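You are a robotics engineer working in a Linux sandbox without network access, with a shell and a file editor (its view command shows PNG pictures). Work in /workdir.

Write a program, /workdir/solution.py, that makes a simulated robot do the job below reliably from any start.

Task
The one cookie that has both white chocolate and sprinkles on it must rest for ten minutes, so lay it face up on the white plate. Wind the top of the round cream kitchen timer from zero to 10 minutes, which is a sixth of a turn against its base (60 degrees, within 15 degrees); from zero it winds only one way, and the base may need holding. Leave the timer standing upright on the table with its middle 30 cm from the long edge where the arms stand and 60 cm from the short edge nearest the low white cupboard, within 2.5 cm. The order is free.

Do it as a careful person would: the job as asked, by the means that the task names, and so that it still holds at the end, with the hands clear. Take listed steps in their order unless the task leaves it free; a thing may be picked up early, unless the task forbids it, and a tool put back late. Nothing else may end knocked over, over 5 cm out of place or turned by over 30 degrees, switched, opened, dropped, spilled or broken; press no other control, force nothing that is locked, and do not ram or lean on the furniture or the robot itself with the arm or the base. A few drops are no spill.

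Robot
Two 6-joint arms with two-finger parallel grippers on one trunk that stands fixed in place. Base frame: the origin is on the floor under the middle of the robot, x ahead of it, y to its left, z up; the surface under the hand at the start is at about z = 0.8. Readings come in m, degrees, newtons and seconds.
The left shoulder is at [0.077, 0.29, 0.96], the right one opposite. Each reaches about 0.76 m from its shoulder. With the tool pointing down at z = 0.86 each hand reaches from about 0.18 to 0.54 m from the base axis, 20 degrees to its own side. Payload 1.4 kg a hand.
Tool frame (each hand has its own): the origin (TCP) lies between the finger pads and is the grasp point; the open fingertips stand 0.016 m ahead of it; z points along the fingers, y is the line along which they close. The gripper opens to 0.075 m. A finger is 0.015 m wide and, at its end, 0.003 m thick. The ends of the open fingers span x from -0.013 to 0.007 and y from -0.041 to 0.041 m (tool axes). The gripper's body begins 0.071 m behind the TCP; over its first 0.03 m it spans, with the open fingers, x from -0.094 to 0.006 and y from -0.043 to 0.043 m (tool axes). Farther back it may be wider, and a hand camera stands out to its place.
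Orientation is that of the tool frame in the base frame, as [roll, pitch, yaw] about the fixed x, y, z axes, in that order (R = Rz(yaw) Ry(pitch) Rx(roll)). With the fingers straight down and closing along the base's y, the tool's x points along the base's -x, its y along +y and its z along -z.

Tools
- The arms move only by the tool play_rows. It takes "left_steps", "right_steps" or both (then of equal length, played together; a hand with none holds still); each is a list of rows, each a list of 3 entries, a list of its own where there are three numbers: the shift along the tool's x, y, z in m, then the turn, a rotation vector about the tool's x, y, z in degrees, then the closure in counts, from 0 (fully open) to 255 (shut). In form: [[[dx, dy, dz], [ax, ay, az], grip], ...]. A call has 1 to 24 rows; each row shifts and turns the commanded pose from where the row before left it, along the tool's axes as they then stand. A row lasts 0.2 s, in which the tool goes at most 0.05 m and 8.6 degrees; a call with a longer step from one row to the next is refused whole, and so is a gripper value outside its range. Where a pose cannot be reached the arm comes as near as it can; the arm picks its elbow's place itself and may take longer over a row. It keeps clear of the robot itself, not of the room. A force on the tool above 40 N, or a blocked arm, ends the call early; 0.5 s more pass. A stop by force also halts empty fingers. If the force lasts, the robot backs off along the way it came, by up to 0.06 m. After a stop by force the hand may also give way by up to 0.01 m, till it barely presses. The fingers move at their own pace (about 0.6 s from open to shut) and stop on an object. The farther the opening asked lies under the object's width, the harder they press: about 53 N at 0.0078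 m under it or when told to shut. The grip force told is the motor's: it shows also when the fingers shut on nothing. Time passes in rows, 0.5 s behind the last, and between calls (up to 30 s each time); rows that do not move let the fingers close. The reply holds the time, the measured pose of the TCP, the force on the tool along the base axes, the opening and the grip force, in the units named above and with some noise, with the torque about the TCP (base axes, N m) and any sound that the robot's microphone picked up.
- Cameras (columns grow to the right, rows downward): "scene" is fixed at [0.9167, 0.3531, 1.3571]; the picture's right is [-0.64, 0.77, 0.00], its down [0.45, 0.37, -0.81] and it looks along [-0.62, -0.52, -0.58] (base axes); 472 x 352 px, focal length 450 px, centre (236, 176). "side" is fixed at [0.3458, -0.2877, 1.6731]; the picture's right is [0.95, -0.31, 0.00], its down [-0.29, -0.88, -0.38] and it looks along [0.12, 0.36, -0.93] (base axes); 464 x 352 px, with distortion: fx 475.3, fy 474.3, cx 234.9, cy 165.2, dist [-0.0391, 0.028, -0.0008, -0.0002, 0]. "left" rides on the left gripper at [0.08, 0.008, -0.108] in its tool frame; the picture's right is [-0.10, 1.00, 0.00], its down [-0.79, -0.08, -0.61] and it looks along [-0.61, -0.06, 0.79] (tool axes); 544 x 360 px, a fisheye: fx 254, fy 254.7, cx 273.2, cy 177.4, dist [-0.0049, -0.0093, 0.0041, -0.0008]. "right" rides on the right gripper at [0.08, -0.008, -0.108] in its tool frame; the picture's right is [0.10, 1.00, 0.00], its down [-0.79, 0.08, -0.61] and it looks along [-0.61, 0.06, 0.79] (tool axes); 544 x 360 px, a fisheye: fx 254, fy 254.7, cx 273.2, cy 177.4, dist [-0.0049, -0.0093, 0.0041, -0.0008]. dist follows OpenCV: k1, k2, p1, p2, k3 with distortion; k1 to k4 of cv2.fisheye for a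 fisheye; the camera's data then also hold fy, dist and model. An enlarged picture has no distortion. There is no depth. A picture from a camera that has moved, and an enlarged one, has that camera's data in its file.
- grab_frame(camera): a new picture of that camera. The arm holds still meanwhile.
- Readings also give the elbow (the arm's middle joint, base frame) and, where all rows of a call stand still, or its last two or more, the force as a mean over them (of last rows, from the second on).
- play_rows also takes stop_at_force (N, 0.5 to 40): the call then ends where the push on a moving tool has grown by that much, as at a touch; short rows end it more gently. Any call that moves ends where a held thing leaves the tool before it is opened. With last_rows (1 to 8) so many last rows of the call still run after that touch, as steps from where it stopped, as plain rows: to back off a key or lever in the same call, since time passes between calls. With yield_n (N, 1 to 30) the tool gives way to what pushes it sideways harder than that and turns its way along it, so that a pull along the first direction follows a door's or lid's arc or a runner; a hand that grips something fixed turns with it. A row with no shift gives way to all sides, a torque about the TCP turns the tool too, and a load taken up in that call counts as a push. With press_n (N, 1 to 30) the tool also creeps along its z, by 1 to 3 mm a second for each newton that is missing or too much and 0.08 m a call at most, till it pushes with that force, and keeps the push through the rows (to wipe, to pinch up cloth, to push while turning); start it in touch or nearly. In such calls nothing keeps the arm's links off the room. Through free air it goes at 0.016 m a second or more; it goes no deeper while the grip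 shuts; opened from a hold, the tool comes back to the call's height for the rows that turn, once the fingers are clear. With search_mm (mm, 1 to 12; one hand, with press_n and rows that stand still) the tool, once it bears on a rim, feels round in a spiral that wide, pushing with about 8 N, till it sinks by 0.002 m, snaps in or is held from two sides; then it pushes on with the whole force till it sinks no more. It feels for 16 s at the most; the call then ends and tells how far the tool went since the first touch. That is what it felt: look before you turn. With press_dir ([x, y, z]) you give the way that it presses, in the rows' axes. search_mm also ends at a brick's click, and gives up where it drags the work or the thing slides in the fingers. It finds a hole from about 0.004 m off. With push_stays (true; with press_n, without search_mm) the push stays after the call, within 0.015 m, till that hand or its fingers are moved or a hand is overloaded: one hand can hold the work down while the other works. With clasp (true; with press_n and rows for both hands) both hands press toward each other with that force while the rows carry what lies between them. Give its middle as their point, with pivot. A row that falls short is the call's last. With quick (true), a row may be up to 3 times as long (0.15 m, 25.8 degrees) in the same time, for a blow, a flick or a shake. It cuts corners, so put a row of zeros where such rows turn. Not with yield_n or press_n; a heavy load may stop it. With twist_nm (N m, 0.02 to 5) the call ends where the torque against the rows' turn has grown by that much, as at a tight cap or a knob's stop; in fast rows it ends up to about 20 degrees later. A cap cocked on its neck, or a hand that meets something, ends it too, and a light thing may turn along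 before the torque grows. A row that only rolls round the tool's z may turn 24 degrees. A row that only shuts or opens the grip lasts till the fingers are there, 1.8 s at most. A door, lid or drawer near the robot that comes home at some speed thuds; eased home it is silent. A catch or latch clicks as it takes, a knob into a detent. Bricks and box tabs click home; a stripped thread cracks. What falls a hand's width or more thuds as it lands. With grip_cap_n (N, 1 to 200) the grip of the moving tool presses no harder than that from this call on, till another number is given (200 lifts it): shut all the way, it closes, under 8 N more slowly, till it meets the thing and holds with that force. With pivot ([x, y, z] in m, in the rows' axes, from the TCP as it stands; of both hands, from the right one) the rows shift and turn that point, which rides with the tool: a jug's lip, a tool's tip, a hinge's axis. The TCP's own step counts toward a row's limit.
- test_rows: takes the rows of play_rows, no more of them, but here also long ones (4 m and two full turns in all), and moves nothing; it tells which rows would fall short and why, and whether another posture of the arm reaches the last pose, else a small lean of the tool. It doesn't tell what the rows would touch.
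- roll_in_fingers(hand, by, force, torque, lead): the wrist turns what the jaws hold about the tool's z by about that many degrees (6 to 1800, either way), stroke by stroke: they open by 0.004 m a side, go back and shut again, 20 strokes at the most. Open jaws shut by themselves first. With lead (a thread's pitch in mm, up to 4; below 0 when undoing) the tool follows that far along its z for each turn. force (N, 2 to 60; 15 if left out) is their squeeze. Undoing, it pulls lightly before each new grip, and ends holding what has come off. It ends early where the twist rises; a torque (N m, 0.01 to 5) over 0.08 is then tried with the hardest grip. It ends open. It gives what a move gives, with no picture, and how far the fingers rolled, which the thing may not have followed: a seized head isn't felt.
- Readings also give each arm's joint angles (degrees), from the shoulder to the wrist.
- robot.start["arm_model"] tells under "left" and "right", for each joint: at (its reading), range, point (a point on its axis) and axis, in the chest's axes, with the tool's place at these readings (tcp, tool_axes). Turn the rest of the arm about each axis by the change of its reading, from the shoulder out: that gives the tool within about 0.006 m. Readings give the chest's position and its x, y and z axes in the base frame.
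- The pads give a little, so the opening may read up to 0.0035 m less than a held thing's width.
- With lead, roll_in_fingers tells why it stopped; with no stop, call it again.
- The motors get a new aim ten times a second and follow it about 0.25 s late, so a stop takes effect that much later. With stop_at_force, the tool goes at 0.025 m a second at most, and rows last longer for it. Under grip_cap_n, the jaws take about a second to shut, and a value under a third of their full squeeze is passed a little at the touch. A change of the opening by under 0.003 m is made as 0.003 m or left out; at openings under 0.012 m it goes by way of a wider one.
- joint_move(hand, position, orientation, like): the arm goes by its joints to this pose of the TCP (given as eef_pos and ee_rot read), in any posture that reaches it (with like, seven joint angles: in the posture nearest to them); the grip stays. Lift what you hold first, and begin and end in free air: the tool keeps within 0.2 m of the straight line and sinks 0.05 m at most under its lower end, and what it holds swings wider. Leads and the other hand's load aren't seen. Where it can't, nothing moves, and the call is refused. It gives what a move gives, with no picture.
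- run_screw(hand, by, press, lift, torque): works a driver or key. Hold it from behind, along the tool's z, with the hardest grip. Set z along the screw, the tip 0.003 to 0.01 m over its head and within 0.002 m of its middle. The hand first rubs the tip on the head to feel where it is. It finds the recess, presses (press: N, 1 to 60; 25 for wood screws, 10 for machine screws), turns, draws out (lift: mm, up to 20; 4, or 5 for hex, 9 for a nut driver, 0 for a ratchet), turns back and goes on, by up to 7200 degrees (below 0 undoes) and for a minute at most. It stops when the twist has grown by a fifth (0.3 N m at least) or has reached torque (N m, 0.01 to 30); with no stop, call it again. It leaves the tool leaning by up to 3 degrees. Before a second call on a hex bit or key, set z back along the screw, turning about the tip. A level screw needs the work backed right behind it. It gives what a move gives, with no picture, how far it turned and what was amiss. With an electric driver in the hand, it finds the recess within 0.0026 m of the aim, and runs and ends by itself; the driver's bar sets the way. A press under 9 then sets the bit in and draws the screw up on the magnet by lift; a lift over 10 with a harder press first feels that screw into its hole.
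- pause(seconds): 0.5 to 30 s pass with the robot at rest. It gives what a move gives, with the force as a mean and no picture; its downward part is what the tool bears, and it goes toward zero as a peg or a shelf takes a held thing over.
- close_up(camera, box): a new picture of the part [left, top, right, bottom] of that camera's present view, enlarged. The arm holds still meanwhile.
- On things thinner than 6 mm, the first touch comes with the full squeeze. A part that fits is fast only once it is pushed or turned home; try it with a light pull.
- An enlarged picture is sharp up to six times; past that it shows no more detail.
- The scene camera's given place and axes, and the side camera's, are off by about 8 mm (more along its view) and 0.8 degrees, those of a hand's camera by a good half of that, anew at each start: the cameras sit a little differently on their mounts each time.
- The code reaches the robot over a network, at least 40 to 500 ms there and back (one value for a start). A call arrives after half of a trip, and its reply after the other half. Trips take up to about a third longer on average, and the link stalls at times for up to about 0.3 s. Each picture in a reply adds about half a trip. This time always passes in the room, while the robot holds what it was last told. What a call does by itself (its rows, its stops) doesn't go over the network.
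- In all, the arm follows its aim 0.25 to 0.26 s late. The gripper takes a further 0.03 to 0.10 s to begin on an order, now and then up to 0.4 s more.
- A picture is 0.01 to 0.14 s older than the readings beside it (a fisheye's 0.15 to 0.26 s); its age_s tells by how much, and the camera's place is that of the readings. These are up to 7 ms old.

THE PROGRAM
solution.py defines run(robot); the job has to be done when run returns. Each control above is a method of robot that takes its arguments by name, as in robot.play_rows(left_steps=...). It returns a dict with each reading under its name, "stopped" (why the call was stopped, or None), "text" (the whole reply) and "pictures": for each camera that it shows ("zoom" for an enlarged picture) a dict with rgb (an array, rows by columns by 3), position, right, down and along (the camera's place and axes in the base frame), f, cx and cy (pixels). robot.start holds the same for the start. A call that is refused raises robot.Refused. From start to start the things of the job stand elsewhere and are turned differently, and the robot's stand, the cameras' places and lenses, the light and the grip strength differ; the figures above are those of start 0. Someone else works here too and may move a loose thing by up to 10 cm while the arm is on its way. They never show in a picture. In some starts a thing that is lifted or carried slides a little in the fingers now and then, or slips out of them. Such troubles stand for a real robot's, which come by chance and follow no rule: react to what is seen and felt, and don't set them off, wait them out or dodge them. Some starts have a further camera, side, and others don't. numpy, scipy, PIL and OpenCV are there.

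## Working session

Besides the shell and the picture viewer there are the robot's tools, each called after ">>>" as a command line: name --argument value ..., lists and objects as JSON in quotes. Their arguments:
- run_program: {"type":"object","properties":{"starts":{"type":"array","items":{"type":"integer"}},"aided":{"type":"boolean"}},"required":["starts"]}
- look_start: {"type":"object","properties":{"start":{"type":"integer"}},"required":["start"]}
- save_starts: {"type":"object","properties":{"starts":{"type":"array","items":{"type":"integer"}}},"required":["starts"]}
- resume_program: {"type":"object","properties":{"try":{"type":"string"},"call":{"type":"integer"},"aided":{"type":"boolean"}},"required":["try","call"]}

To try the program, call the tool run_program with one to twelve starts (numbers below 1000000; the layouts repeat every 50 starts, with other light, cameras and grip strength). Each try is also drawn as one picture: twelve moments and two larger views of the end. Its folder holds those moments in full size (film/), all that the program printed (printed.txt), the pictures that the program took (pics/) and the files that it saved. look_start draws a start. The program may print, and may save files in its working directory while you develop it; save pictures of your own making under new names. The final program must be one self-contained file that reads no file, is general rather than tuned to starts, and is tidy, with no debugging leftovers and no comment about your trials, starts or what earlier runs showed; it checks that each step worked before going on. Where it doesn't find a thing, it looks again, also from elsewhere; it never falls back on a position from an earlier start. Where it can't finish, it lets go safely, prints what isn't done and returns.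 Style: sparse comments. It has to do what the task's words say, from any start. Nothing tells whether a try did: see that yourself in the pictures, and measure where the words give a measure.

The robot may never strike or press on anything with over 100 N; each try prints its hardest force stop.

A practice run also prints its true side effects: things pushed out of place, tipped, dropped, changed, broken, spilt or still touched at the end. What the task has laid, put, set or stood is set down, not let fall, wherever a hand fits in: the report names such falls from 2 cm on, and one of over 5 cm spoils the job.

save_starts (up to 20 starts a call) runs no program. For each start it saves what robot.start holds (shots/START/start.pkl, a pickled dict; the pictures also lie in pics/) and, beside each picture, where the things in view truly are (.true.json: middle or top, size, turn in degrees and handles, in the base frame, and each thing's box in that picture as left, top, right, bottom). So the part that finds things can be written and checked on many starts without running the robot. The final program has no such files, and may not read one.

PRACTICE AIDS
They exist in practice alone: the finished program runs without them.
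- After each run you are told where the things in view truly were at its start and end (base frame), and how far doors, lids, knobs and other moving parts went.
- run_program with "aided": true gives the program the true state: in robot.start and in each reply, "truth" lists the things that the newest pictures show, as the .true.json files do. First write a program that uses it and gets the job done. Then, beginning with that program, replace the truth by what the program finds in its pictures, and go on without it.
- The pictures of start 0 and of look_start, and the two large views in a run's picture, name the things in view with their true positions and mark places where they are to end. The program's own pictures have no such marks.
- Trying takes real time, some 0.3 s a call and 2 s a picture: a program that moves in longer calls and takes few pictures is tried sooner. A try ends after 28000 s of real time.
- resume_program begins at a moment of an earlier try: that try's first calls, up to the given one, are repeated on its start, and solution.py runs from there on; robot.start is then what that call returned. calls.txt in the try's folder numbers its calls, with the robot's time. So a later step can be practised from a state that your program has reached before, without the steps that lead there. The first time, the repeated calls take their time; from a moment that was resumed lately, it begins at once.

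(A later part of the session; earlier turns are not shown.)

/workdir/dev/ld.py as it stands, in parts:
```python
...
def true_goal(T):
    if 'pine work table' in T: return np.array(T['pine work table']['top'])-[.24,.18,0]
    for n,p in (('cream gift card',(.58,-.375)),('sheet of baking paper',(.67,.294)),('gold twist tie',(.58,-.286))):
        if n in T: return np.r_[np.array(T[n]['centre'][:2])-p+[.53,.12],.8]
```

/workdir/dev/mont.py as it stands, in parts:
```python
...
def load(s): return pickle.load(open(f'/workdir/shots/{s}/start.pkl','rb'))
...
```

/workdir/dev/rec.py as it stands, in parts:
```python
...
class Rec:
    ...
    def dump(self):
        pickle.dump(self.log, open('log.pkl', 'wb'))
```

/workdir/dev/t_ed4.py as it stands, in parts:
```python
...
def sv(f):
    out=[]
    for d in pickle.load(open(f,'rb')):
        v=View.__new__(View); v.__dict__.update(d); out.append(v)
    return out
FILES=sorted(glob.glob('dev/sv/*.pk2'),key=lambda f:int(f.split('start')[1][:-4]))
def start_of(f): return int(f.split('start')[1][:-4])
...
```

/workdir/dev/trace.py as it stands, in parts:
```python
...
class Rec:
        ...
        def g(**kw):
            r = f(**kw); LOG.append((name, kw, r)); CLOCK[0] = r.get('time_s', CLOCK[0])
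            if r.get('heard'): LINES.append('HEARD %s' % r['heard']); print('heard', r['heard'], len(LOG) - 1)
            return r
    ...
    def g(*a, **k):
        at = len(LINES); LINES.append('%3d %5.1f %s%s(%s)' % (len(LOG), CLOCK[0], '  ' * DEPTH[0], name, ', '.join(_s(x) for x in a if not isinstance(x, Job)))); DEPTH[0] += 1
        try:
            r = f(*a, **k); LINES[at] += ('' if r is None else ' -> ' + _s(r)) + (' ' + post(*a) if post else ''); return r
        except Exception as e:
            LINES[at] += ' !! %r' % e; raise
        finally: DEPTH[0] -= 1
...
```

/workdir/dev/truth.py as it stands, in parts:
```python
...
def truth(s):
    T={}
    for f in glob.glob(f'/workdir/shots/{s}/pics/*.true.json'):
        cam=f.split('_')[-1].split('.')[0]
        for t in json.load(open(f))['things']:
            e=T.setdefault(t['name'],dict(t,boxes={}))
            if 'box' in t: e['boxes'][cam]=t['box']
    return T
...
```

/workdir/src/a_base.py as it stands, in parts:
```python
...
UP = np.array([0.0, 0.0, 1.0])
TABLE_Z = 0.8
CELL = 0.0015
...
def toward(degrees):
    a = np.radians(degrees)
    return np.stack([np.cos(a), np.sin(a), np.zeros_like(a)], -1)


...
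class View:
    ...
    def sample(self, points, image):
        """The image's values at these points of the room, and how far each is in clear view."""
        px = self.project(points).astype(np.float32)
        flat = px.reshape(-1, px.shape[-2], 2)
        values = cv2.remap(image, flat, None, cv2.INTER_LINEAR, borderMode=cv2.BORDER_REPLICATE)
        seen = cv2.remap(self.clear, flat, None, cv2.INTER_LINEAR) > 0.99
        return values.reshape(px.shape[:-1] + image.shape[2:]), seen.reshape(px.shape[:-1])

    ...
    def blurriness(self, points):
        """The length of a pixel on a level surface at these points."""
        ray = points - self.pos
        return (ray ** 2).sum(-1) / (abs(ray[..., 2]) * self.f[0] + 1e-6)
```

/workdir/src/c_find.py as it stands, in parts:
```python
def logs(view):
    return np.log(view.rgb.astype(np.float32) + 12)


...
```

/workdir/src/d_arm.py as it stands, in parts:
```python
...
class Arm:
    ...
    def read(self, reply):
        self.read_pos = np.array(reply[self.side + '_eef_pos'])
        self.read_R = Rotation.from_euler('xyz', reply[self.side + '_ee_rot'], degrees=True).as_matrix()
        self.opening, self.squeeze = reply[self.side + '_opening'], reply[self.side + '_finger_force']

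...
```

```bash
cd /workdir && cat src/e_job.py
```

```text
TIMER_HEIGHT, DIAL_GRIP, DIAL_SLACK = 0.062, 0.043, 0.016
PLATE_RADIUS, PLATE_HEIGHT, PLATE_FLOOR = 0.085, 0.02, 0.005
COOKIE_RADIUS, COOKIE_HEIGHT = 0.027, 0.01
HOVER_Z = TABLE_Z + 0.085
FROM_LONG_EDGE, FROM_SHORT_EDGE = 0.30, 0.60
WINDING = 63  # a little over a sixth of a turn, as the timer starts to run down at once
GIVE = 4  # degrees that the hand turns before the dial follows
PRESS = 0.028  # an aim this much too low makes the soft arm press with about 12 N
RUN_DOWN = 360 / 3600
STAND, LAY, WIND = 'stand the timer at its place', 'lay the cookie on the plate', 'wind the timer'

# The left hand's places for looking at the table: position, heading, tilt. The right hand's mirror them.
LOOKOUTS = (((0.36, 0.10, 0.98), -40, 3), ((0.48, 0.16, 0.99), -10, 15), ((0.37, 0.31, 0.98), 35, 3))


class Way(collections.namedtuple('Way', 'cost arm spot heading tilt')):
    """How a hand comes down on a spot."""

    def stance(self, spot):
        """The pose in which the fingers' lowest corners are level with this spot and the pads straddle it."""
        sine, cosine = math.sin(math.radians(self.tilt)), math.cos(math.radians(self.tilt))
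        return (spot + UP * (0.016 * cosine + 0.005 * sine) - toward(self.heading) * (0.002 + 0.008 * sine),
                tool_axes(self.heading, self.tilt))

    def hover(self):
        return self.stance(np.r_[self.spot[:2], HOVER_Z] - toward(self.heading) * (0.015 + 0.0008 * self.tilt))

    def resembles(self, other):
        return self.arm is other.arm and abs(wrap(self.heading - other.heading)) < 25


def awkwardness(way, things):
    """The cost of a way; infinite if the arm can't come that way, or would touch something."""
    (low, R), (high, _) = way.stance(way.spot), way.hover()
    room = min(way.arm.room(low, R), way.arm.room(high, R))
    if room < 2:
        return math.inf
    gap = min(clearance(low + (high - low) * part, R, things) for part in (0, 0.3, 0.6))
    if gap < 0.002:
        return math.inf
    return ((max(20 - room, 0) / 8) ** 2 + (4 / room) ** 2 + (max(0.025 - gap, 0) / 0.007) ** 2
            + ((way.tilt - 20) / 40) ** 2 + (wrap(way.heading - azimuth(way.spot - way.arm.foot)) / 70) ** 2)


def grasps(arm, spot, slack, things):
    """The usable ways onto a spot, or up to `slack` short of it."""
    headings = azimuth(spot - arm.foot) + np.arange(-90, 91, 10)
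    for heading, tilt, short in itertools.product(headings, range(10, 67, 4), {0, slack / 2, slack}):
        way = Way(0, arm, spot - toward(heading) * short, heading, tilt)
        cost = awkwardness(way, things) + (short / 0.008) ** 2
        if cost < math.inf:
            yield way._replace(cost=cost)


def cheapest(ways):
    return min((way for way in ways if way.cost < math.inf), key=lambda way: way.cost, default=None)


def easiest(takes, puts, tipping, turn_cost):
    """The best pair of a way to take a thing and a way to put it, which tips it by so many degrees at most."""
    if not takes or not puts:
        return None
    a, b = (np.array([(way.cost, way.arm.sign, way.heading, way.tilt) for way in ways]).T for ways in (takes, puts))
    hands, turns, tips = b[1:, None] - a[1:, :, None]
    cost = a[0][:, None] + b[0] + turn_cost(turns) + abs(tips) / 3
    cost[(hands != 0) | (abs(tips) > tipping)] = math.inf
    i, j = np.unravel_index(cost.argmin(), cost.shape)
    return (takes[i], puts[j]) if cost[i, j] < math.inf else None


def distance_to_line(point, a, b):
    part = np.clip((point - a)[:2] @ (b - a)[:2] / (apart(a, b) ** 2 + 1e-9), 0, 1)
    return apart(point, a + (b - a) * part)


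def around(point, reach):
    return point[0] - reach, point[0] + reach, point[1] - reach, point[1] + reach


class Job:
    def __init__(self, robot):
        self.robot = robot
        self.left, self.right = self.arms = Arm(robot, 'left'), Arm(robot, 'right')
        self.scene_error = np.zeros(6)
        self.pattern = self.area = self.goal = None
        self.timer = self.plate = self.cookie = None
        self.zero = self.wound = 0
        self.read_at = None
        self.failed, self.vain_searches = [], 0
        self.todo = [STAND, LAY, WIND]

    def clock(self):
        return self.robot.pause(seconds=0.5)['time_s']

    def failures(self, point):
        """The ways in which a hand has come to this place for nothing."""
        return [way for way in self.failed if apart(way.spot, point) < 0.025]

    def doubted(self, point):
        return len(self.failures(point)) > 1

    # Looking

    def scene(self):
        view = View(self.robot.grab_frame(camera='scene')['pictures']['scene'], 'scene')
        red = blur(view.rgb[..., 0].astype(np.float32), 1)
        view.clear = cv2.erode((red > 0.35 * np.percentile(red, 75)).astype(np.float32), np.ones((5, 5)))
        return view.moved(self.scene_error)

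    def look(self, arm):
        """A picture from the hand, which also corrects the arm's pose where it shows enough of the table."""
        view = arm.mounted(arm.picture())
        change, agree = max((register(view.moved(arm.error()), self.pattern, np.zeros(6), reaches, spread_of(1, 0.004))
                             for reaches in ((12, 5), (26, 12, 5))), key=lambda fit: fit[1])
        if agree >= 20:
            arm.learn(view.levers, arm.error() + change)
        return view.moved(arm.error())

    def close_up(self, view, point, radius):
        """An enlarged picture of what lies round this point, or None if it is not in view."""
        middle, size = view.project(point), np.array(view.rgb.shape[1::-1])
        if (middle < 0).any() or (middle >= size).any():
            return None
        half = max(view.f[0] * radius / np.linalg.norm(point - view.pos), 20)
        box = np.r_[(middle - half).clip(0), np.minimum(middle + half, size)].astype(int).tolist()
        zoom = View(self.robot.close_up(camera=view.camera, box=box)['pictures']['zoom'], view.camera)
        zoom.pos, zoom.R = view.pos, view.R @ view.given_R.T @ zoom.R
        return zoom

    def lookouts(self, arm):
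        aside = (0, -1, 1)[self.vain_searches % 3]
        for (x, y, z), heading, tilt in LOOKOUTS:
            arm.move(np.array([x, (y + 0.03 * aside) * arm.sign, z]), tool_axes((heading + 15 * aside) * arm.sign, tilt))
            yield
        arm.park()

    def survey(self):
        """Ties the pictures of both hands and the scene camera together, and measures from the table's edges."""
        views = []
        for arm in self.arms:
            shots = [arm.picture() for _ in self.lookouts(arm)]
            arm.find_mount(shots)
            views += [arm.mounted(view) for view in shots]
        scene = self.scene()
        pattern, errors = grain(scene), []
        own = [[k for k, view in enumerate(views) if view.camera == arm.side] for arm in self.arms]
        for mine in own:
            trials = [(*register(views[k], pattern, np.r_[UP * yaw, 0, 0, 0], (26,), spread_of(4, 0.006)), k)
                      for k in mine[:2] for yaw in np.radians([-7, -3.5, 0, 3.5, 7])]
            error, _, best = max(trials, key=lambda trial: trial[1])
            offsets = fit_offsets([(views[best].levers, np.r_[error[:3], 0, 0, 0])])[0]
            errors += [register(views[k], pattern, views[k].levers @ offsets, (16,), spread_of(4, 0.006))[0]
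                       for k in mine]

        def prior(x):
            rests = [fit_offsets([(views[k].levers, x[k]) for k in mine])[1] / spread_of(0.3, 0.002) for mine in own]
            return np.r_[np.ravel(rests), x[:-1, 3:].ravel() / 0.005, x[-1] / spread_of(0.8, 0.008)]

        errors = adjust(views + [scene], errors + [np.zeros(6)], prior)
        for arm, mine in zip(self.arms, own):
            for k in mine:
                arm.learn(views[k].levers, errors[k])
        views = [view.moved(error) for view, error in zip(views + [scene], errors)]
        self.scene_error, self.pattern = errors[-1], mosaic(views)
        found = table_corner(views)
        if not found:
            self.vain_searches += 1
            raise Setback('the edges of the table were not found')
        corner, slant = found
        self.goal = corner + FROM_LONG_EDGE * toward(slant) + FROM_SHORT_EDGE * toward(slant + 90)
        self.area = corner[0], corner[0] + 0.68, corner[1], corner[1] + 0.88

    def sight_timer(self, view, guess):
        """The timer's foot and its enlarged picture, if it stands about there."""
        zoom = self.close_up(view, guess + UP * 0.035, 0.056)
        if zoom:
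            likeness, foot = fit_timer(zoom, guess, 0.002 if view.camera == 'scene' else 0.008)
            if likeness > 0.45:
                return foot, zoom
        return None

    def find_timer(self, view):
        guesses = pale_discs(view, self.area, 0.029, 0.055, 0.04)
        if self.timer is not None:
            guesses = [self.timer] + sorted(guesses, key=lambda guess: apart(guess, self.timer) > 0.13)
        for guess in sorted(guesses, key=self.doubted):
            seen = self.sight_timer(view, guess)
            if seen:
                foot, zoom = seen
                self.zero = zero_likeness(zoom, foot).argmax()
                return np.r_[foot[:2], TABLE_Z]
        return None

    def find_plate(self, view):
        found = pale_discs(view, self.area, PLATE_RADIUS, PLATE_HEIGHT, 0.28)
        return found[0] if found else None

    def floor(self, point):
        """The height of what a thing at this point lies on."""
        if self.plate is None or apart(point, self.plate) > PLATE_RADIUS + 0.01:
            return TABLE_Z
        return TABLE_Z + np.interp(apart(point, self.plate), [0.035, PLATE_RADIUS], [PLATE_FLOOR, 0.016])

    def sight_cookie(self, view, guess, least):
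        """The middle of the cookie with chocolate and sprinkles, if it shows at least that plainly about there."""
        floor = self.floor(guess)
        zoom = self.close_up(view, np.r_[guess[:2], floor], 0.06)
        if zoom:
            points, rim, topping = cookie_scores(zoom, around(guess, 0.06), 0.001, floor)
            topping = cv2.dilate(topping, np.ones((9, 9)))
            rim = np.where((topping > least) & (apart(points, guess) < 0.025), np.nan_to_num(rim), 0)
            if rim.max() > 0.15:
                return np.r_[points.reshape(-1, 3)[rim.argmax(), :2], floor]
        return None

    def find_cookie(self, view):
        if self.cookie is not None and not self.doubted(self.cookie):
            seen = self.sight_cookie(view, self.cookie, 0.22)
            if seen is not None:
                return seen
        points, rim, topping = cookie_scores(view, self.area, 0.002, TABLE_Z + 0.002)
        for guess in sorted(peaks(np.minimum(rim * 0.7, topping), points, 0.11, 0.03)[:3], key=self.doubted):
            seen = self.sight_cookie(view, guess, 0.3)
            if seen is not None:
                return seen
        return None

    def views(self):
        yield self.scene()
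        for arm in self.arms:
            for _ in self.lookouts(arm):
                yield self.look(arm)

    def find_things(self):
        """Looks with the scene camera and, for what that doesn't show, with the hands."""
        missing = {'plate': self.find_plate, 'timer': self.find_timer, 'cookie': self.find_cookie}
        for view in self.views():
            for name, find in list(missing.items()):
                place = find(view)
                if place is not None:
                    setattr(self, name, place)
                    del missing[name]
            if not missing:
                break
        for arm in self.arms:
            arm.park()
        if missing:
            self.vain_searches += 1
            raise Setback('not found: ' + ', '.join(missing))

    # Handling

    def obstacles(self, *names):
        sizes = {'timer': (TIMER_RADIUS, TIMER_HEIGHT), 'plate': (PLATE_RADIUS, PLATE_HEIGHT),
                 'cookie': (COOKIE_RADIUS, COOKIE_HEIGHT)}
        return [(getattr(self, name), *sizes[name]) for name in names]

    def ways(self, arms, spot, slack, *beside):
        """The usable ways onto a spot; those like one that has failed there cost more."""
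        things, failed = self.obstacles(*beside), self.failures(spot)
        return [way._replace(cost=way.cost + 3 * sum(map(way.resembles, failed)))
                for arm in arms for way in grasps(arm, spot, slack, things)]

    def dial_ways(self, arms, foot, slack):
        return self.ways(arms, foot + UP * DIAL_GRIP, slack, 'plate', 'cookie')

    def meet_timer(self, arm):
        """Sights the timer from the hand, and reckons the hand's place from it until the next look."""
        seen = self.sight_timer(self.look(arm), self.timer)
        if not seen or apart(seen[0], self.timer) > 0.025:
            raise Setback('the timer is no longer where it was')
        arm.rest[3:] += self.timer - seen[0]
        return seen

    def take_timer(self, way):
        """Closes in on the dial by sight and grips it. Gives the way, which may change at the edge of reach."""
        arm = way.arm
        self.failed.append(way)
        arm.glide(*way.hover())
        for back in (0.035, 0, 0):
            self.meet_timer(arm)
            if arm.room(*way.stance(way.spot)) < 8:
                way = cheapest(filter(way.resembles, self.dial_ways([arm], self.timer, DIAL_SLACK)))
                if not way:
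                    raise Setback('the timer cannot be reached from this side')
            arm.settle(*way.stance(way.spot + (UP / 3 - toward(way.heading)) * back),
                       within=0.004 if back else 0.0025, step=0.012)
        arm.fingers(0, cap=45)
        if abs(arm.opening - 0.059) > 0.007:
            raise Setback('the fingers did not close on the dial')
        self.failed.pop()
        return way

    def release(self, arm, opening=OPEN):
        arm.fingers(opening)
        pos, R = arm.pose()
        arm.move(np.r_[pos[:2] - 0.03 * R[:2, 2], HOVER_Z + 0.02], R, 0.015)
        arm.grip = 0

    def carry_timer(self):
        """Stands the timer at its place, turning its mark toward the left arm as far as that comes easily."""
        def turn_cost(by):
            off = abs(wrap(self.zero + self.wound + by - azimuth(self.left.foot - self.goal)))
            return ((off - 40).clip(0) / 40) ** 2 + (by / 150) ** 2

        if apart(self.cookie, self.goal) < 0.08 or apart(self.plate, self.goal) < PLATE_RADIUS + TIMER_RADIUS:
            raise Blocked('the place for the timer is not free')
        puts = self.dial_ways(self.arms, self.goal, 0)
        pair = easiest(self.dial_ways(self.arms, self.timer, DIAL_SLACK), puts, 0, turn_cost)
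        if not pair:
            raise Blocked('the timer is out of reach')
        take = self.take_timer(pair[0])
        take, put = easiest([take], puts, 4, turn_cost) or pair
        arm, short = take.arm, apart(take.spot, self.timer)
        over_plate = distance_to_line(self.plate, self.timer, self.goal) < PLATE_RADIUS + TIMER_RADIUS
        lift = UP * (0.034 if over_plate or take.tilt > 55 else 0.018)
        self.read_at = None
        pos, R = arm.pose()
        arm.settle(pos + lift, R, within=0.005, step=0.007)
        pos, R = put.stance(put.spot - toward(put.heading) * short)
        arm.glide(pos + lift, R)
        self.timer = self.goal
        seen = self.sight_timer(self.look(arm), self.goal + lift)
        if seen:
            pos = arm.pose()[0] + self.goal - seen[0]
        arm.touch_down(pos, R)
        self.release(arm)

    def take_cookie(self, way):
        """Closes in by sight, rests the fingertips on either side of the cookie and pinches it."""
        arm, across = way.arm, toward(way.heading + 90)

        def sighted(least=0.1, within=0.025):
            seen = self.sight_cookie(self.look(arm), self.cookie, least)
            if seen is None or apart(seen, self.cookie) > within:
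                raise Setback('the cookie is no longer where it was')
            return seen

        self.failed.append(way)
        arm.glide(*way.hover())
        # The hand sees it at a slant, which tells its bearing well and its distance badly.
        cookie = self.cookie + across * (across @ (sighted(0.18, 0.018) - self.cookie))
        arm.settle(*way.stance(cookie + UP * 0.022), within=0.004, step=0.012)
        sighted()
        arm.touch_down(*way.stance(cookie))
        sighted()
        if arm.pose()[0][2] > way.stance(cookie)[0][2] + 0.005:
            raise Setback('something is under the fingers')
        arm.pinch(0.058, 0.047)
        if not arm.holding():
            raise Setback('the fingers did not close on the cookie')
        self.failed.pop()
        return cookie

    def lay_cookie(self):
        def easiest_with(takes):
            arms = [arm for arm in self.arms if any(take.arm is arm for take in takes)]
            pair = easiest(takes, self.ways(arms, self.plate + UP * PLATE_FLOOR, 0.02, 'timer'), 24,
                           lambda by: (by / 100) ** 2)
            if not pair:
                raise Blocked('no hand can bring the cookie to the plate')
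            return pair

        beside = ['timer'] if self.cookie[2] > TABLE_Z else ['timer', 'plate']
        take, put = easiest_with(self.ways(self.arms, self.cookie, 0, *beside))
        arm = take.arm
        cookie = self.take_cookie(take)
        high = TABLE_Z + PLATE_HEIGHT + 0.013
        arm.settle(*take.stance(np.r_[cookie[:2], high]), within=0.005, step=0.007)
        for _ in range(3):
            dip = COOKIE_RADIUS * math.sin(math.radians(abs(put.tilt - take.tilt)))
            arm.glide(*put.stance(np.r_[put.spot[:2], high + dip]))
            plate = self.find_plate(self.scene())
            if plate is None or apart(plate, self.plate) < 0.012:
                break
            self.plate = plate
            put = easiest_with([take])[1]
        self.cookie = put.spot
        arm.touch_down(*put.stance(put.spot))
        self.release(arm, arm.opening + 0.01)

    def read_dial(self):
        """Reads how far the dial is wound, from a side that shows the mark on the base. False if no side does."""
        arm = self.left
        ways = [Way(0, arm, self.timer, heading, tilt) for heading in range(-120, 121, 10) for tilt in (30, 40, 50)]
        ways = [way for way in ways if arm.room(*way.hover()) > 10]
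        mark = self.zero + self.wound
        while ways:
            way = min(ways, key=lambda w: max(abs(wrap(w.heading + 180 - mark)), 20) + w.tilt / 10
                      + abs(wrap(w.heading - azimuth(self.timer - arm.foot))) / 10)
            ways = [other for other in ways if abs(other.heading - way.heading) > 45]
            arm.glide(*way.hover())
            foot, zoom = self.meet_timer(arm)
            mark_seen = find_mark(zoom, foot)
            if mark_seen is not None:
                readings = np.arange(-8, 112)
                zeros = (round(mark_seen) - readings) % 360
                best = zero_likeness(zoom, foot)[zeros].argmax()
                self.zero, self.wound, self.read_at = zeros[best], readings[best], self.clock()
                return True
        return False

    def twist_dial(self, by):
        """Turns the dial clockwise. The hand presses down meanwhile, so that the table holds the base."""
        arm, things = self.left, self.obstacles('plate', 'cookie')
        way = cheapest(way._replace(cost=way.cost + awkwardness(way._replace(heading=way.heading - by), things))
                       for way in self.dial_ways([arm], self.timer, 0))
        if not way:
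            raise Blocked('there is no room to wind the timer')
        self.take_timer(way)
        self.zero, self.wound, self.read_at = self.zero - by, self.wound + by, None
        start, start_R = arm.pose()
        strain = arm.move(start - UP * PRESS, start_R, 0.01)
        sweep = by + math.copysign(GIVE, by)
        for angle in np.r_[np.linspace(0, sweep, math.ceil(abs(sweep) / 14) + 1), sweep]:
            Q = turn(-UP * math.radians(angle))
            pos, R = self.timer + Q @ (start - self.timer), Q @ start_R
            strain += arm.move(np.r_[pos[:2], arm.pose()[0][2]], R, spin=4)
        now, now_R = arm.pose()
        arm.move(now - strain[3:], turn(-strain[:3]) @ now_R, 0.01, 3)
        arm.settle(pos, R, within=0.003)
        self.release(arm)

    def wind(self):
        for _ in range(4):
            if not self.read_dial():
                self.zero = azimuth(self.timer - self.left.foot) - self.wound  # the mark must be on the far side
                return self.carry_timer()
            if abs(self.wound - WINDING) <= 7:
                return
            self.twist_dial(WINDING - self.wound)

    def let_go(self):
        """Sets down what a hand still holds, opens it and takes it away."""
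        for arm in self.arms:
            if arm.holding():
                pos, R = arm.pose()
                with contextlib.suppress(Setback):
                    arm.touch_down(np.r_[pos[:2], TABLE_Z], R)
            if arm.grip:
                self.release(arm)
            arm.park()

    def review(self):
        """Looks at the table and notes what is left to do."""
        self.let_go()
        if self.goal is None:
            self.survey()
        self.find_things()
        done = {STAND: apart(self.timer, self.goal) < (0.012 if self.wound > 30 else 0.009),
                LAY: apart(self.cookie, self.plate) < 0.04,
                WIND: self.read_at is not None and abs(self.wound - RUN_DOWN * (self.clock() - self.read_at) - 60) <= 10}
        self.todo = [step for step in done if not done[step]]

    def work(self):
        """Looks anew after each step, and goes on with the first that is neither done nor blocked."""
        actions, blocked = {STAND: self.carry_timer, LAY: self.lay_cookie, WIND: self.wind}, []
        for _ in range(20):
            try:
                self.review()
                steps = [step for step in self.todo if step not in blocked]
                if not steps:
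                    return
                actions[steps[0]]()
                blocked = []
            except Blocked as reason:
                print(f'Cannot {steps[0]} now: {reason}.')
                blocked.append(steps[0])
            except Setback as setback:
                print(f'Looking again: {setback}.')


def run(robot):
    job = Job(robot)
    try:
        job.work()
    except robot.Refused as refusal:
        print(f'A call was refused: {refusal}')
    with contextlib.suppress(Setback, robot.Refused):
        job.let_go()
    print(f'Not done: {", ".join(job.todo)}.' if job.todo else 'Done.')
```

```bash
cd /workdir && cat dev/vw.py dev/t_ed3.py dev/t_ed4.py dev/t_ed2.py dev/t_ed5.py dev/trace.py; ls dev/sv; ls runs | tail -30
```

```text
import sys; sys.path.insert(0,'/workdir/dev')
from ld import *
exec(''.join(open(f'/workdir/src/{n}.py').read() for n in ('a_base','b_reg','c_find','d_arm','e_job')))
def views(run):
    out={}
    for k,d in pickle.load(open(f'/workdir/runs/{run}/views.pkl','rb')).items():
        v=View.__new__(View); v.__dict__.update(d); out[k]=v
    return out
def zooms(run): return [(k,r['pictures']['zoom']) for k,(n,kw,r) in enumerate(log(run)) if n=='close_up']
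class Replay:
    class Refused(Exception): pass
    def __init__(s,L): s.L=L; s.k=0; s.start=L[0][2]
    def __getattr__(s,name):
        def f(**kw):
            s.k+=1; assert s.L[s.k][0]==name,(s.k,name,s.L[s.k][0]); return s.L[s.k][2]
        return f
def surveyed(run):
    got={}
    te=globals()['table_corner']
    def spy(views,*a): got['views']=views; return te(views,*a)
    globals()['table_corner']=spy
    L=log(run)
    if run.startswith('012'): L=[L[k] for k in (0,10,11,13,14,15,16,17,2,3,5,6,7,8,9,18)]
    else: L=L[:1]+L[3:]
    j=Job(Replay(L))
    try: j.survey()
    except Setback as e: print(e)
    globals()['table_corner']=te
    return j,got['views']
def top(v,area=(0.05,.92,-.62,.62),step=.002):
    c,seen=v.sample(grid(*area,step,TABLE_Z),v.rgb); return (c*seen[...,None])[::-1,::-1]
__name__='x'
exec(open('/workdir/dev/t_ed2.py').read())
for run in sorted(sum((glob.glob(f'runs/{p}*') for p in sys.argv[1:]),[])):
    run=run.split('/')[1]
    if not os.path.exists(f'dev/sv/{run}.pk2'):
        j,V=resurvey(run); pickle.dump([v.__dict__ for v in V],open(f'dev/sv/{run}.pk2','wb'))
exec(open('/workdir/dev/vw.py').read())
def sv(f):
    out=[]
    for d in pickle.load(open(f,'rb')):
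        v=View.__new__(View); v.__dict__.update(d); out.append(v)
    return out
FILES=sorted(glob.glob('dev/sv/*.pk2'),key=lambda f:int(f.split('start')[1][:-4]))
def start_of(f): return int(f.split('start')[1][:-4])
if __name__=='__main__':
  for f in FILES:
    V=sv(f); g=true_goal(truth(start_of(f)%50)); line='%-14s'%f[7:-4]
    for outward,span,depths,true in ((180,(-0.35,0.35),np.arange(-0.42,-0.11,CELL),-(g[0]-.3)),(270,(0.32,0.75),np.arange(0.25,0.62,CELL),-(g[1]-.6))):
        st=colour_steps(V,outward,span,depths)
        at=abs(depths-true)<0.011; inside=depths<true-0.011; out=depths>true+0.011
        line+=' | in %5.2f %5.2f edge %5.2f %5.2f out %5.2f'%(st[inside].min(),st[inside].max(),st[at].min(),st[at].max(),st[out].max())
    print(line)
exec(open('/workdir/dev/vw.py').read())
def resurvey(run):
    got={}
    te=globals()['table_corner']
    def spy(views,*a): got['views']=views; return te(views,*a)
    globals()['table_corner']=spy
    L=log(run)
    class Old(Replay):
        def __getattr__(s,name):
            if name=='pause' and s.L[s.k+1][0]!='pause':
                return lambda **kw: [x[2] for x in s.L[:s.k+1] if 'left_eef_pos' in x[2]][-1]
            return Replay.__getattr__(s,name)
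    j=Job(Old(L)); j.let_go()
    try: j.survey()
    except Setback as e: print(e)
    globals()['table_corner']=te
    return j,got['views']
if __name__=='__main__':
    for run in sys.argv[1:]:
        j,V=resurvey(run); print(run,j.goal)
        pickle.dump([v.__dict__ for v in V],open(f'dev/sv/{run}.pk2','wb'))
        ims=[]
        for v in V:
            im=np.ascontiguousarray(top(v,(0.05,.6,-.55,.55),.0025))
            for x in (j.goal[0]-.3,): cv2.line(im,(0,int((.6-x)/.0025)),(30,int((.6-x)/.0025)),(255,0,0),2)
            ims.append(lab(im,v.camera))
        save(f'view/ed_{run}.png',mont(ims,3))
__name__='x'
exec(open('/workdir/dev/t_ed4.py').read())
ims=[]
for run in ('049_start54','049_start57','049_start56','049_start60','043_start20','049_start58'):
    V=sv(f'dev/sv/{run}.pk2'); g=true_goal(truth(int(run.split('start')[1])%50)); e=g[0]-.3
    pts=grid(e-0.09,e+0.07,-0.35,0.35,0.001,TABLE_Z)
    col=[]
    for k in (0,3,6):
        c,seen=V[k].sample(pts,V[k].rgb); col.append((c*seen[...,None])[::-1,::-1])
    ims.append(lab(np.vstack(col),run))
save('view/ed.png',mont(ims,2))


import pickle, time, functools, traceback
LOG, LINES = [], []
class Rec:
    def __init__(self, robot):
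        self._r = robot; self.start = robot.start; self.Refused = robot.Refused; self.t = 0; LOG.append(('start', {}, robot.start))
    def __getattr__(self, name):
        f = getattr(self._r, name)
        def g(**kw):
            r = f(**kw); LOG.append((name, kw, r)); CLOCK[0] = r.get('time_s', CLOCK[0])
            if r.get('heard'): LINES.append('HEARD %s' % r['heard']); print('heard', r['heard'], len(LOG) - 1)
            return r
        return g
CLOCK = [0]; DEPTH = [0]; VIEWS = {}
def _s(x):
    if isinstance(x, View): return 'V%d' % _keep(x)
    if isinstance(x, Arm): return x.side
    if isinstance(x, Way): return 'W(%s c%.1f %s h%.0f t%.0f)' % (x.arm.side, x.cost, _s(x.spot), x.heading, x.tilt)
    if isinstance(x, np.ndarray) and x.shape == (3, 3): return 'R(h%.1f t%.1f r%.1f)' % (azimuth(x[:, 1]) - 90, math.degrees(math.acos(-x[2, 2])), math.degrees(math.asin(x[2, 1])))
    if isinstance(x, np.ndarray): return str((x * 1000).round(1).tolist()) if x.size < 7 else 'arr'
    if isinstance(x, (float, np.floating)): return '%.3f' % x
    if isinstance(x, (list, tuple)): return '(' + ' '.join(_s(y) for y in x[:6]) + ')'
    return 'f' if callable(x) else str(x)
def _keep(v):
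    VIEWS.setdefault(id(v), (len(VIEWS), v)); return VIEWS[id(v)][0]
def _trace(owner, name, post=None):
    f = owner[name] if isinstance(owner, dict) else getattr(owner, name)
    @functools.wraps(f)
    def g(*a, **k):
        at = len(LINES); LINES.append('%3d %5.1f %s%s(%s)' % (len(LOG), CLOCK[0], '  ' * DEPTH[0], name, ', '.join(_s(x) for x in a if not isinstance(x, Job)))); DEPTH[0] += 1
        try:
            r = f(*a, **k); LINES[at] += ('' if r is None else ' -> ' + _s(r)) + (' ' + post(*a) if post else ''); return r
        except Exception as e:
            LINES[at] += ' !! %r' % e; raise
        finally: DEPTH[0] -= 1
    if isinstance(owner, dict): owner[name] = g
    else: setattr(owner, name, g)
_pose = lambda a, *_: '@ %s o%.1f/%.1f f%s' % (_s(a.pose()), a.opening * 1000, a.squeeze, LOG[-1][2].get(a.side + '_wrist_force'))
for _n in ('move', 'fingers'): _trace(Arm, _n, _pose)
for _n in ('settle', 'glide', 'touch_down', 'park', 'pinch'): _trace(Arm, _n)
_trace(Arm, 'find_mount', lambda a, v: _s(a.mount))
_trace(Job, 'survey', lambda j: 'goal %s offs %s' % (_s(j.goal), [np.degrees(a.offsets).round(1).tolist() for a in j.arms]))
_trace(Job, 'read_dial', lambda j: 'zero %s wound %s' % (j.zero, j.wound))
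_trace(Job, 'look', lambda j, a: 'err ' + _s(a.error()[3:]) + ' rest ' + _s(a.rest[3:]) + ' n%d' % len(a.samples))
for _n in ('meet_timer', 'sight_timer', 'find_timer', 'find_plate', 'sight_cookie', 'find_cookie', 'find_things', 'take_cookie', 'take_timer', 'carry_timer', 'lay_cookie', 'twist_dial', 'wind'): _trace(Job, _n)
for _n in ('fit_timer', 'find_mark'): _trace(globals(), _n)
_run = run
def run(robot):
    try: _run(Rec(robot))
    finally:
        open('trace.txt', 'w').write('\n'.join(LINES) + '\n')
        pickle.dump(LOG, open('log.pkl', 'wb')); pickle.dump({k: v.__dict__ for k, v in VIEWS.values()}, open('views.pkl', 'wb'))
012_start10.pkl
012_start14.pkl
012_start2.pkl
012_start23.pkl
012_start27.pkl
012_start4.pkl
012_start5.pkl
012_start6.pkl
012_start8.pkl
012_start9.pkl
030_start0.pkl
031_start1.pkl
031_start2.pkl
031_start3.pkl
031_start4.pkl
031_start5.pkl
031_start6.pkl
031_start7.pkl
031_start8.pkl
042_start3.pk2
042_start4.pk2
042_start5.pk2
042_start6.pk2
042_start7.pk2
042_start8.pk2
043_start10.pk2
043_start11.pk2
043_start12.pk2
043_start13.pk2
043_start14.pk2
043_start15.pk2
043_start16.pk2
043_start17.pk2
043_start18.pk2
043_start19.pk2
043_start20.pk2
043_start9.pk2
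044_start14.pk2
044_start18.pk2
048_start14.pk2
048_start29.pk2
048_start30.pk2
048_start31.pk2
048_start32.pk2
048_start33.pk2
048_start34.pk2
048_start35.pk2
048_start36.pk2
048_start37.pk2
048_start38.pk2
048_start39.pk2
049_start50.pk2
049_start51.pk2
049_start52.pk2
049_start53.pk2
049_start54.pk2
049_start55.pk2
049_start56.pk2
049_start57.pk2
049_start58.pk2
049_start59.pk2
047_start27
047_start29
047_start33
047_start34
047_start35
047_start36
048_start14
048_start29
048_start30
048_start31
048_start32
048_start33
048_start34
048_start35
048_start36
048_start37
048_start38
048_start39
049_start50
049_start51
049_start52
049_start53
049_start54
049_start55
049_start56
049_start57
049_start58
049_start59
049_start60
049_start64
```

```bash
cd /workdir && time python dev/t_ed3.py 049 047 046 045 2>&1 | tail; ls dev/sv/*.pk2 | wc -l; python dev/t_ed5.py
```

```text
60
real	6m51.395s
user	6m40.142s
sys	0m11.469s
```

View /workdir/view/ed.png

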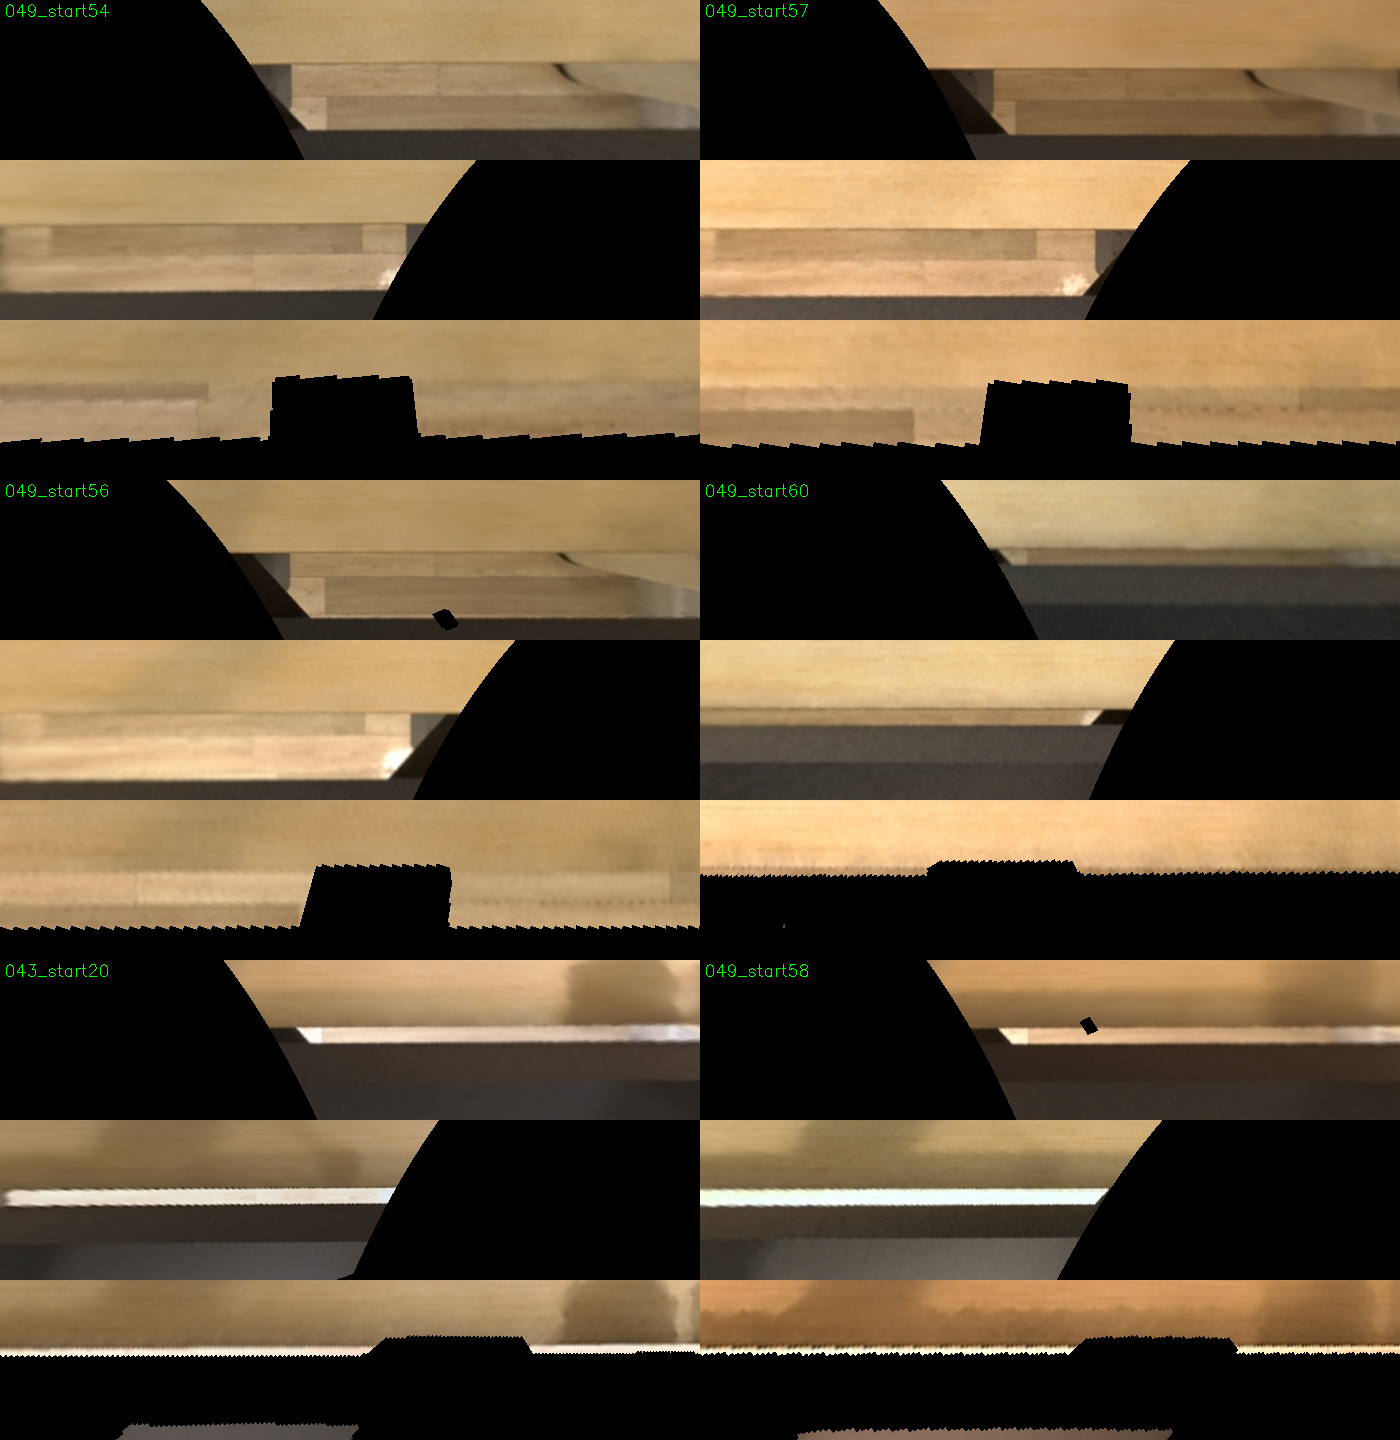

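```bash
cd /workdir && cat > dev/t_ed6.py <<'E'
__name__='x'
exec(open('/workdir/dev/t_ed4.py').read())
# cache colour strips round both edges
out={}
for f in FILES:
    V=sv(f); g=true_goal(truth(start_of(f)%50)); d={}
    for outward,span,depths,true in ((180,(-0.35,0.35),np.arange(-0.42,-0.11,CELL),-(g[0]-.3)),(270,(0.32,0.75),np.arange(0.25,0.62,CELL),-(g[1]-.6))):
        line=np.arange(*span,0.004)[:,None]*toward(outward+90)+TABLE_Z*UP
        pts=line+depths[:,None,None]*toward(outward)
        cs=[]
        for v in V:
            c,seen=v.sample(pts,logs(v)); seen&=v.blurriness(pts)<0.005
            cs.append((c,seen))
        d[outward]=(depths,true,cs)
    out[f[7:-4]]=d
pickle.dump(out,open('dev/strips.pkl','wb'))
E
time python dev/t_ed6.py
cat > dev/t_ed7.py <<'E'
import pickle,numpy as np,cv2
D=pickle.load(open('dev/strips.pkl','rb'))
def steps(cs,feat,wi,wo,gap,views=None):
    S=[]
    for k,(c,seen) in enumerate(cs):
        if views and k not in views: continue
        n=len(c); cum=np.concatenate([0*c[:1],np.cumsum(c,0)]); cs_=np.concatenate([0*seen[:1],np.cumsum(seen,0)])
        i=np.arange(wi+gap,n-wo-gap)
        a=(cum[i-gap+1]-cum[i-gap-wi+1])/wi; b=(cum[i+gap+wo]-cum[i+gap])/wo
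        ok=(cs_[i+gap+wo]-cs_[i-gap-wi+1])==(2*gap+wo+wi-1)
        S.append(np.ma.array(feat(b-a),mask=~ok))
    S=np.ma.hstack(S)
    return np.pad(np.where(S.count(1)>60,np.ma.median(S,1).filled(0),0),(wi+gap,wo+gap))
F={'old':lambda c:2*(c[...,2]-c[...,0])+abs(c[...,1]),'B-G':lambda c:c[...,2]-c[...,1],'pink':lambda c:c[...,0]+c[...,2]-2*c[...,1],'B-R':lambda c:c[...,2]-c[...,0],
 'mix':lambda c:c[...,2]-1.5*c[...,1]+.5*c[...,0],'mix+':lambda c:c[...,2]-1.5*c[...,1]+.5*c[...,0]+.1*abs(c[...,1]),'BG+':lambda c:c[...,2]-c[...,1]+.1*abs(c[...,1])}
if __name__=='__main__':
  for side in (180,270):
   for name,feat in F.items():
    for wi,wo,gap in ((1,1,2),(4,4,2),(12,5,2)):
        I=[];E=[]
        for run,d in D.items():
            depths,true,cs=d[side]; st=steps(cs,feat,wi,wo,gap)
            I.append(st[depths<true-0.011-0.0015*wo].max()); E.append(st[abs(depths-true)<0.011].max())
        I=np.array(I);E=np.array(E)
        print(side,name,wi,wo,gap,'inside max %.3f p90 %.3f'%(I.max(),np.percentile(I,90)),'edge min',np.sort(E)[:4].round(3),'ratio %.2f'%(E.min()/I.max()))
E
time python dev/t_ed7.py
```

```text
180 old 1 1 2 inside max 0.162 p90 0.124 edge min [0.142 0.168 0.191 0.241] ratio 0.88
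180 old 4 4 2 inside max 0.144 p90 0.120 edge min [0.164 0.193 0.237 0.254] ratio 1.14
180 old 12 5 2 inside max 0.179 p90 0.133 edge min [0.207 0.227 0.248 0.274] ratio 1.16
180 B-G 1 1 2 inside max 0.041 p90 0.031 edge min [0.039 0.047 0.05  0.057] ratio 0.95
180 B-G 4 4 2 inside max 0.033 p90 0.026 edge min [0.033 0.044 0.058 0.061] ratio 1.00
180 B-G 12 5 2 inside max 0.030 p90 0.028 edge min [0.026 0.047 0.06  0.061] ratio 0.88
180 pink 1 1 2 inside max 0.024 p90 0.019 edge min [0.032 0.032 0.033 0.039] ratio 1.35
180 pink 4 4 2 inside max 0.022 p90 0.017 edge min [0.026 0.037 0.041 0.043] ratio 1.18
180 pink 12 5 2 inside max 0.023 p90 0.020 edge min [0.027 0.046 0.048 0.049] ratio 1.15
180 B-R 1 1 2 inside max 0.059 p90 0.043 edge min [0.052 0.063 0.067 0.076] ratio 0.88
180 B-R 4 4 2 inside max 0.049 p90 0.039 edge min [0.042 0.05  0.072 0.077] ratio 0.84
180 B-R 12 5 2 inside max 0.039 p90 0.037 edge min [0.031 0.045 0.047 0.064] ratio 0.80
180 mix 1 1 2 inside max 0.033 p90 0.024 edge min [0.034 0.038 0.043 0.049] ratio 1.04
180 mix 4 4 2 inside max 0.028 p90 0.019 edge min [0.029 0.038 0.05  0.051] ratio 1.07
180 mix 12 5 2 inside max 0.025 p90 0.024 edge min [0.027 0.048 0.055 0.059] ratio 1.07
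180 mix+ 1 1 2 inside max 0.038 p90 0.028 edge min [0.039 0.045 0.047 0.058] ratio 1.03
180 mix+ 4 4 2 inside max 0.032 p90 0.023 edge min [0.034 0.046 0.061 0.07 ] ratio 1.05
180 mix+ 12 5 2 inside max 0.029 p90 0.026 edge min [0.043 0.059 0.067 0.078] ratio 1.49
180 BG+ 1 1 2 inside max 0.046 p90 0.034 edge min [0.043 0.054 0.054 0.067] ratio 0.92
180 BG+ 4 4 2 inside max 0.037 p90 0.030 edge min [0.037 0.049 0.07  0.076] ratio 0.98
180 BG+ 12 5 2 inside max 0.031 p90 0.029 edge min [0.043 0.059 0.078 0.083] ratio 1.37
270 old 1 1 2 inside max 0.115 p90 0.061 edge min [0.284 0.302 0.348 0.357] ratio 2.47
270 old 4 4 2 inside max 0.162 p90 0.084 edge min [0.385 0.386 0.426 0.44 ] ratio 2.37
270 old 12 5 2 inside max 0.174 p90 0.088 edge min [0.419 0.451 0.461 0.462] ratio 2.41
270 B-G 1 1 2 inside max 0.019 p90 0.013 edge min [0.054 0.057 0.058 0.058] ratio 2.87
270 B-G 4 4 2 inside max 0.031 p90 0.012 edge min [0.052 0.055 0.063 0.064] ratio 1.71
270 B-G 12 5 2 inside max 0.037 p90 0.016 edge min [0.058 0.062 0.073 0.073] ratio 1.58
270 pink 1 1 2 inside max 0.018 p90 0.013 edge min [0.034 0.034 0.034 0.035] ratio 1.89
270 pink 4 4 2 inside max 0.022 p90 0.011 edge min [0.032 0.042 0.043 0.043] ratio 1.46
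270 pink 12 5 2 inside max 0.029 p90 0.011 edge min [0.028 0.045 0.049 0.05 ] ratio 0.99
270 B-R 1 1 2 inside max 0.018 p90 0.013 edge min [0.044 0.047 0.059 0.074] ratio 2.44
270 B-R 4 4 2 inside max 0.030 p90 0.016 edge min [0.043 0.045 0.055 0.062] ratio 1.45
270 B-R 12 5 2 inside max 0.050 p90 0.023 edge min [0.052 0.056 0.058 0.07 ] ratio 1.05
270 mix 1 1 2 inside max 0.018 p90 0.012 edge min [0.045 0.046 0.047 0.047] ratio 2.44
270 mix 4 4 2 inside max 0.027 p90 0.011 edge min [0.041 0.053 0.053 0.053] ratio 1.52
270 mix 12 5 2 inside max 0.033 p90 0.013 edge min [0.042 0.06  0.062 0.063] ratio 1.30
270 mix+ 1 1 2 inside max 0.020 p90 0.015 edge min [0.056 0.065 0.066 0.066] ratio 2.76
270 mix+ 4 4 2 inside max 0.032 p90 0.015 edge min [0.073 0.082 0.088 0.089] ratio 2.25
270 mix+ 12 5 2 inside max 0.038 p90 0.016 edge min [0.088 0.09  0.097 0.097] ratio 2.31
270 BG+ 1 1 2 inside max 0.023 p90 0.015 edge min [0.068 0.072 0.073 0.073] ratio 2.95
270 BG+ 4 4 2 inside max 0.035 p90 0.016 edge min [0.081 0.082 0.091 0.092] ratio 2.28
270 BG+ 12 5 2 inside max 0.046 p90 0.019 edge min [0.09  0.103 0.105 0.108] ratio 1.97
real	0m13.328s
user	0m10.483s
sys	0m2.792s

real	1m3.503s
user	0m55.335s
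sys	0m8.246s
```

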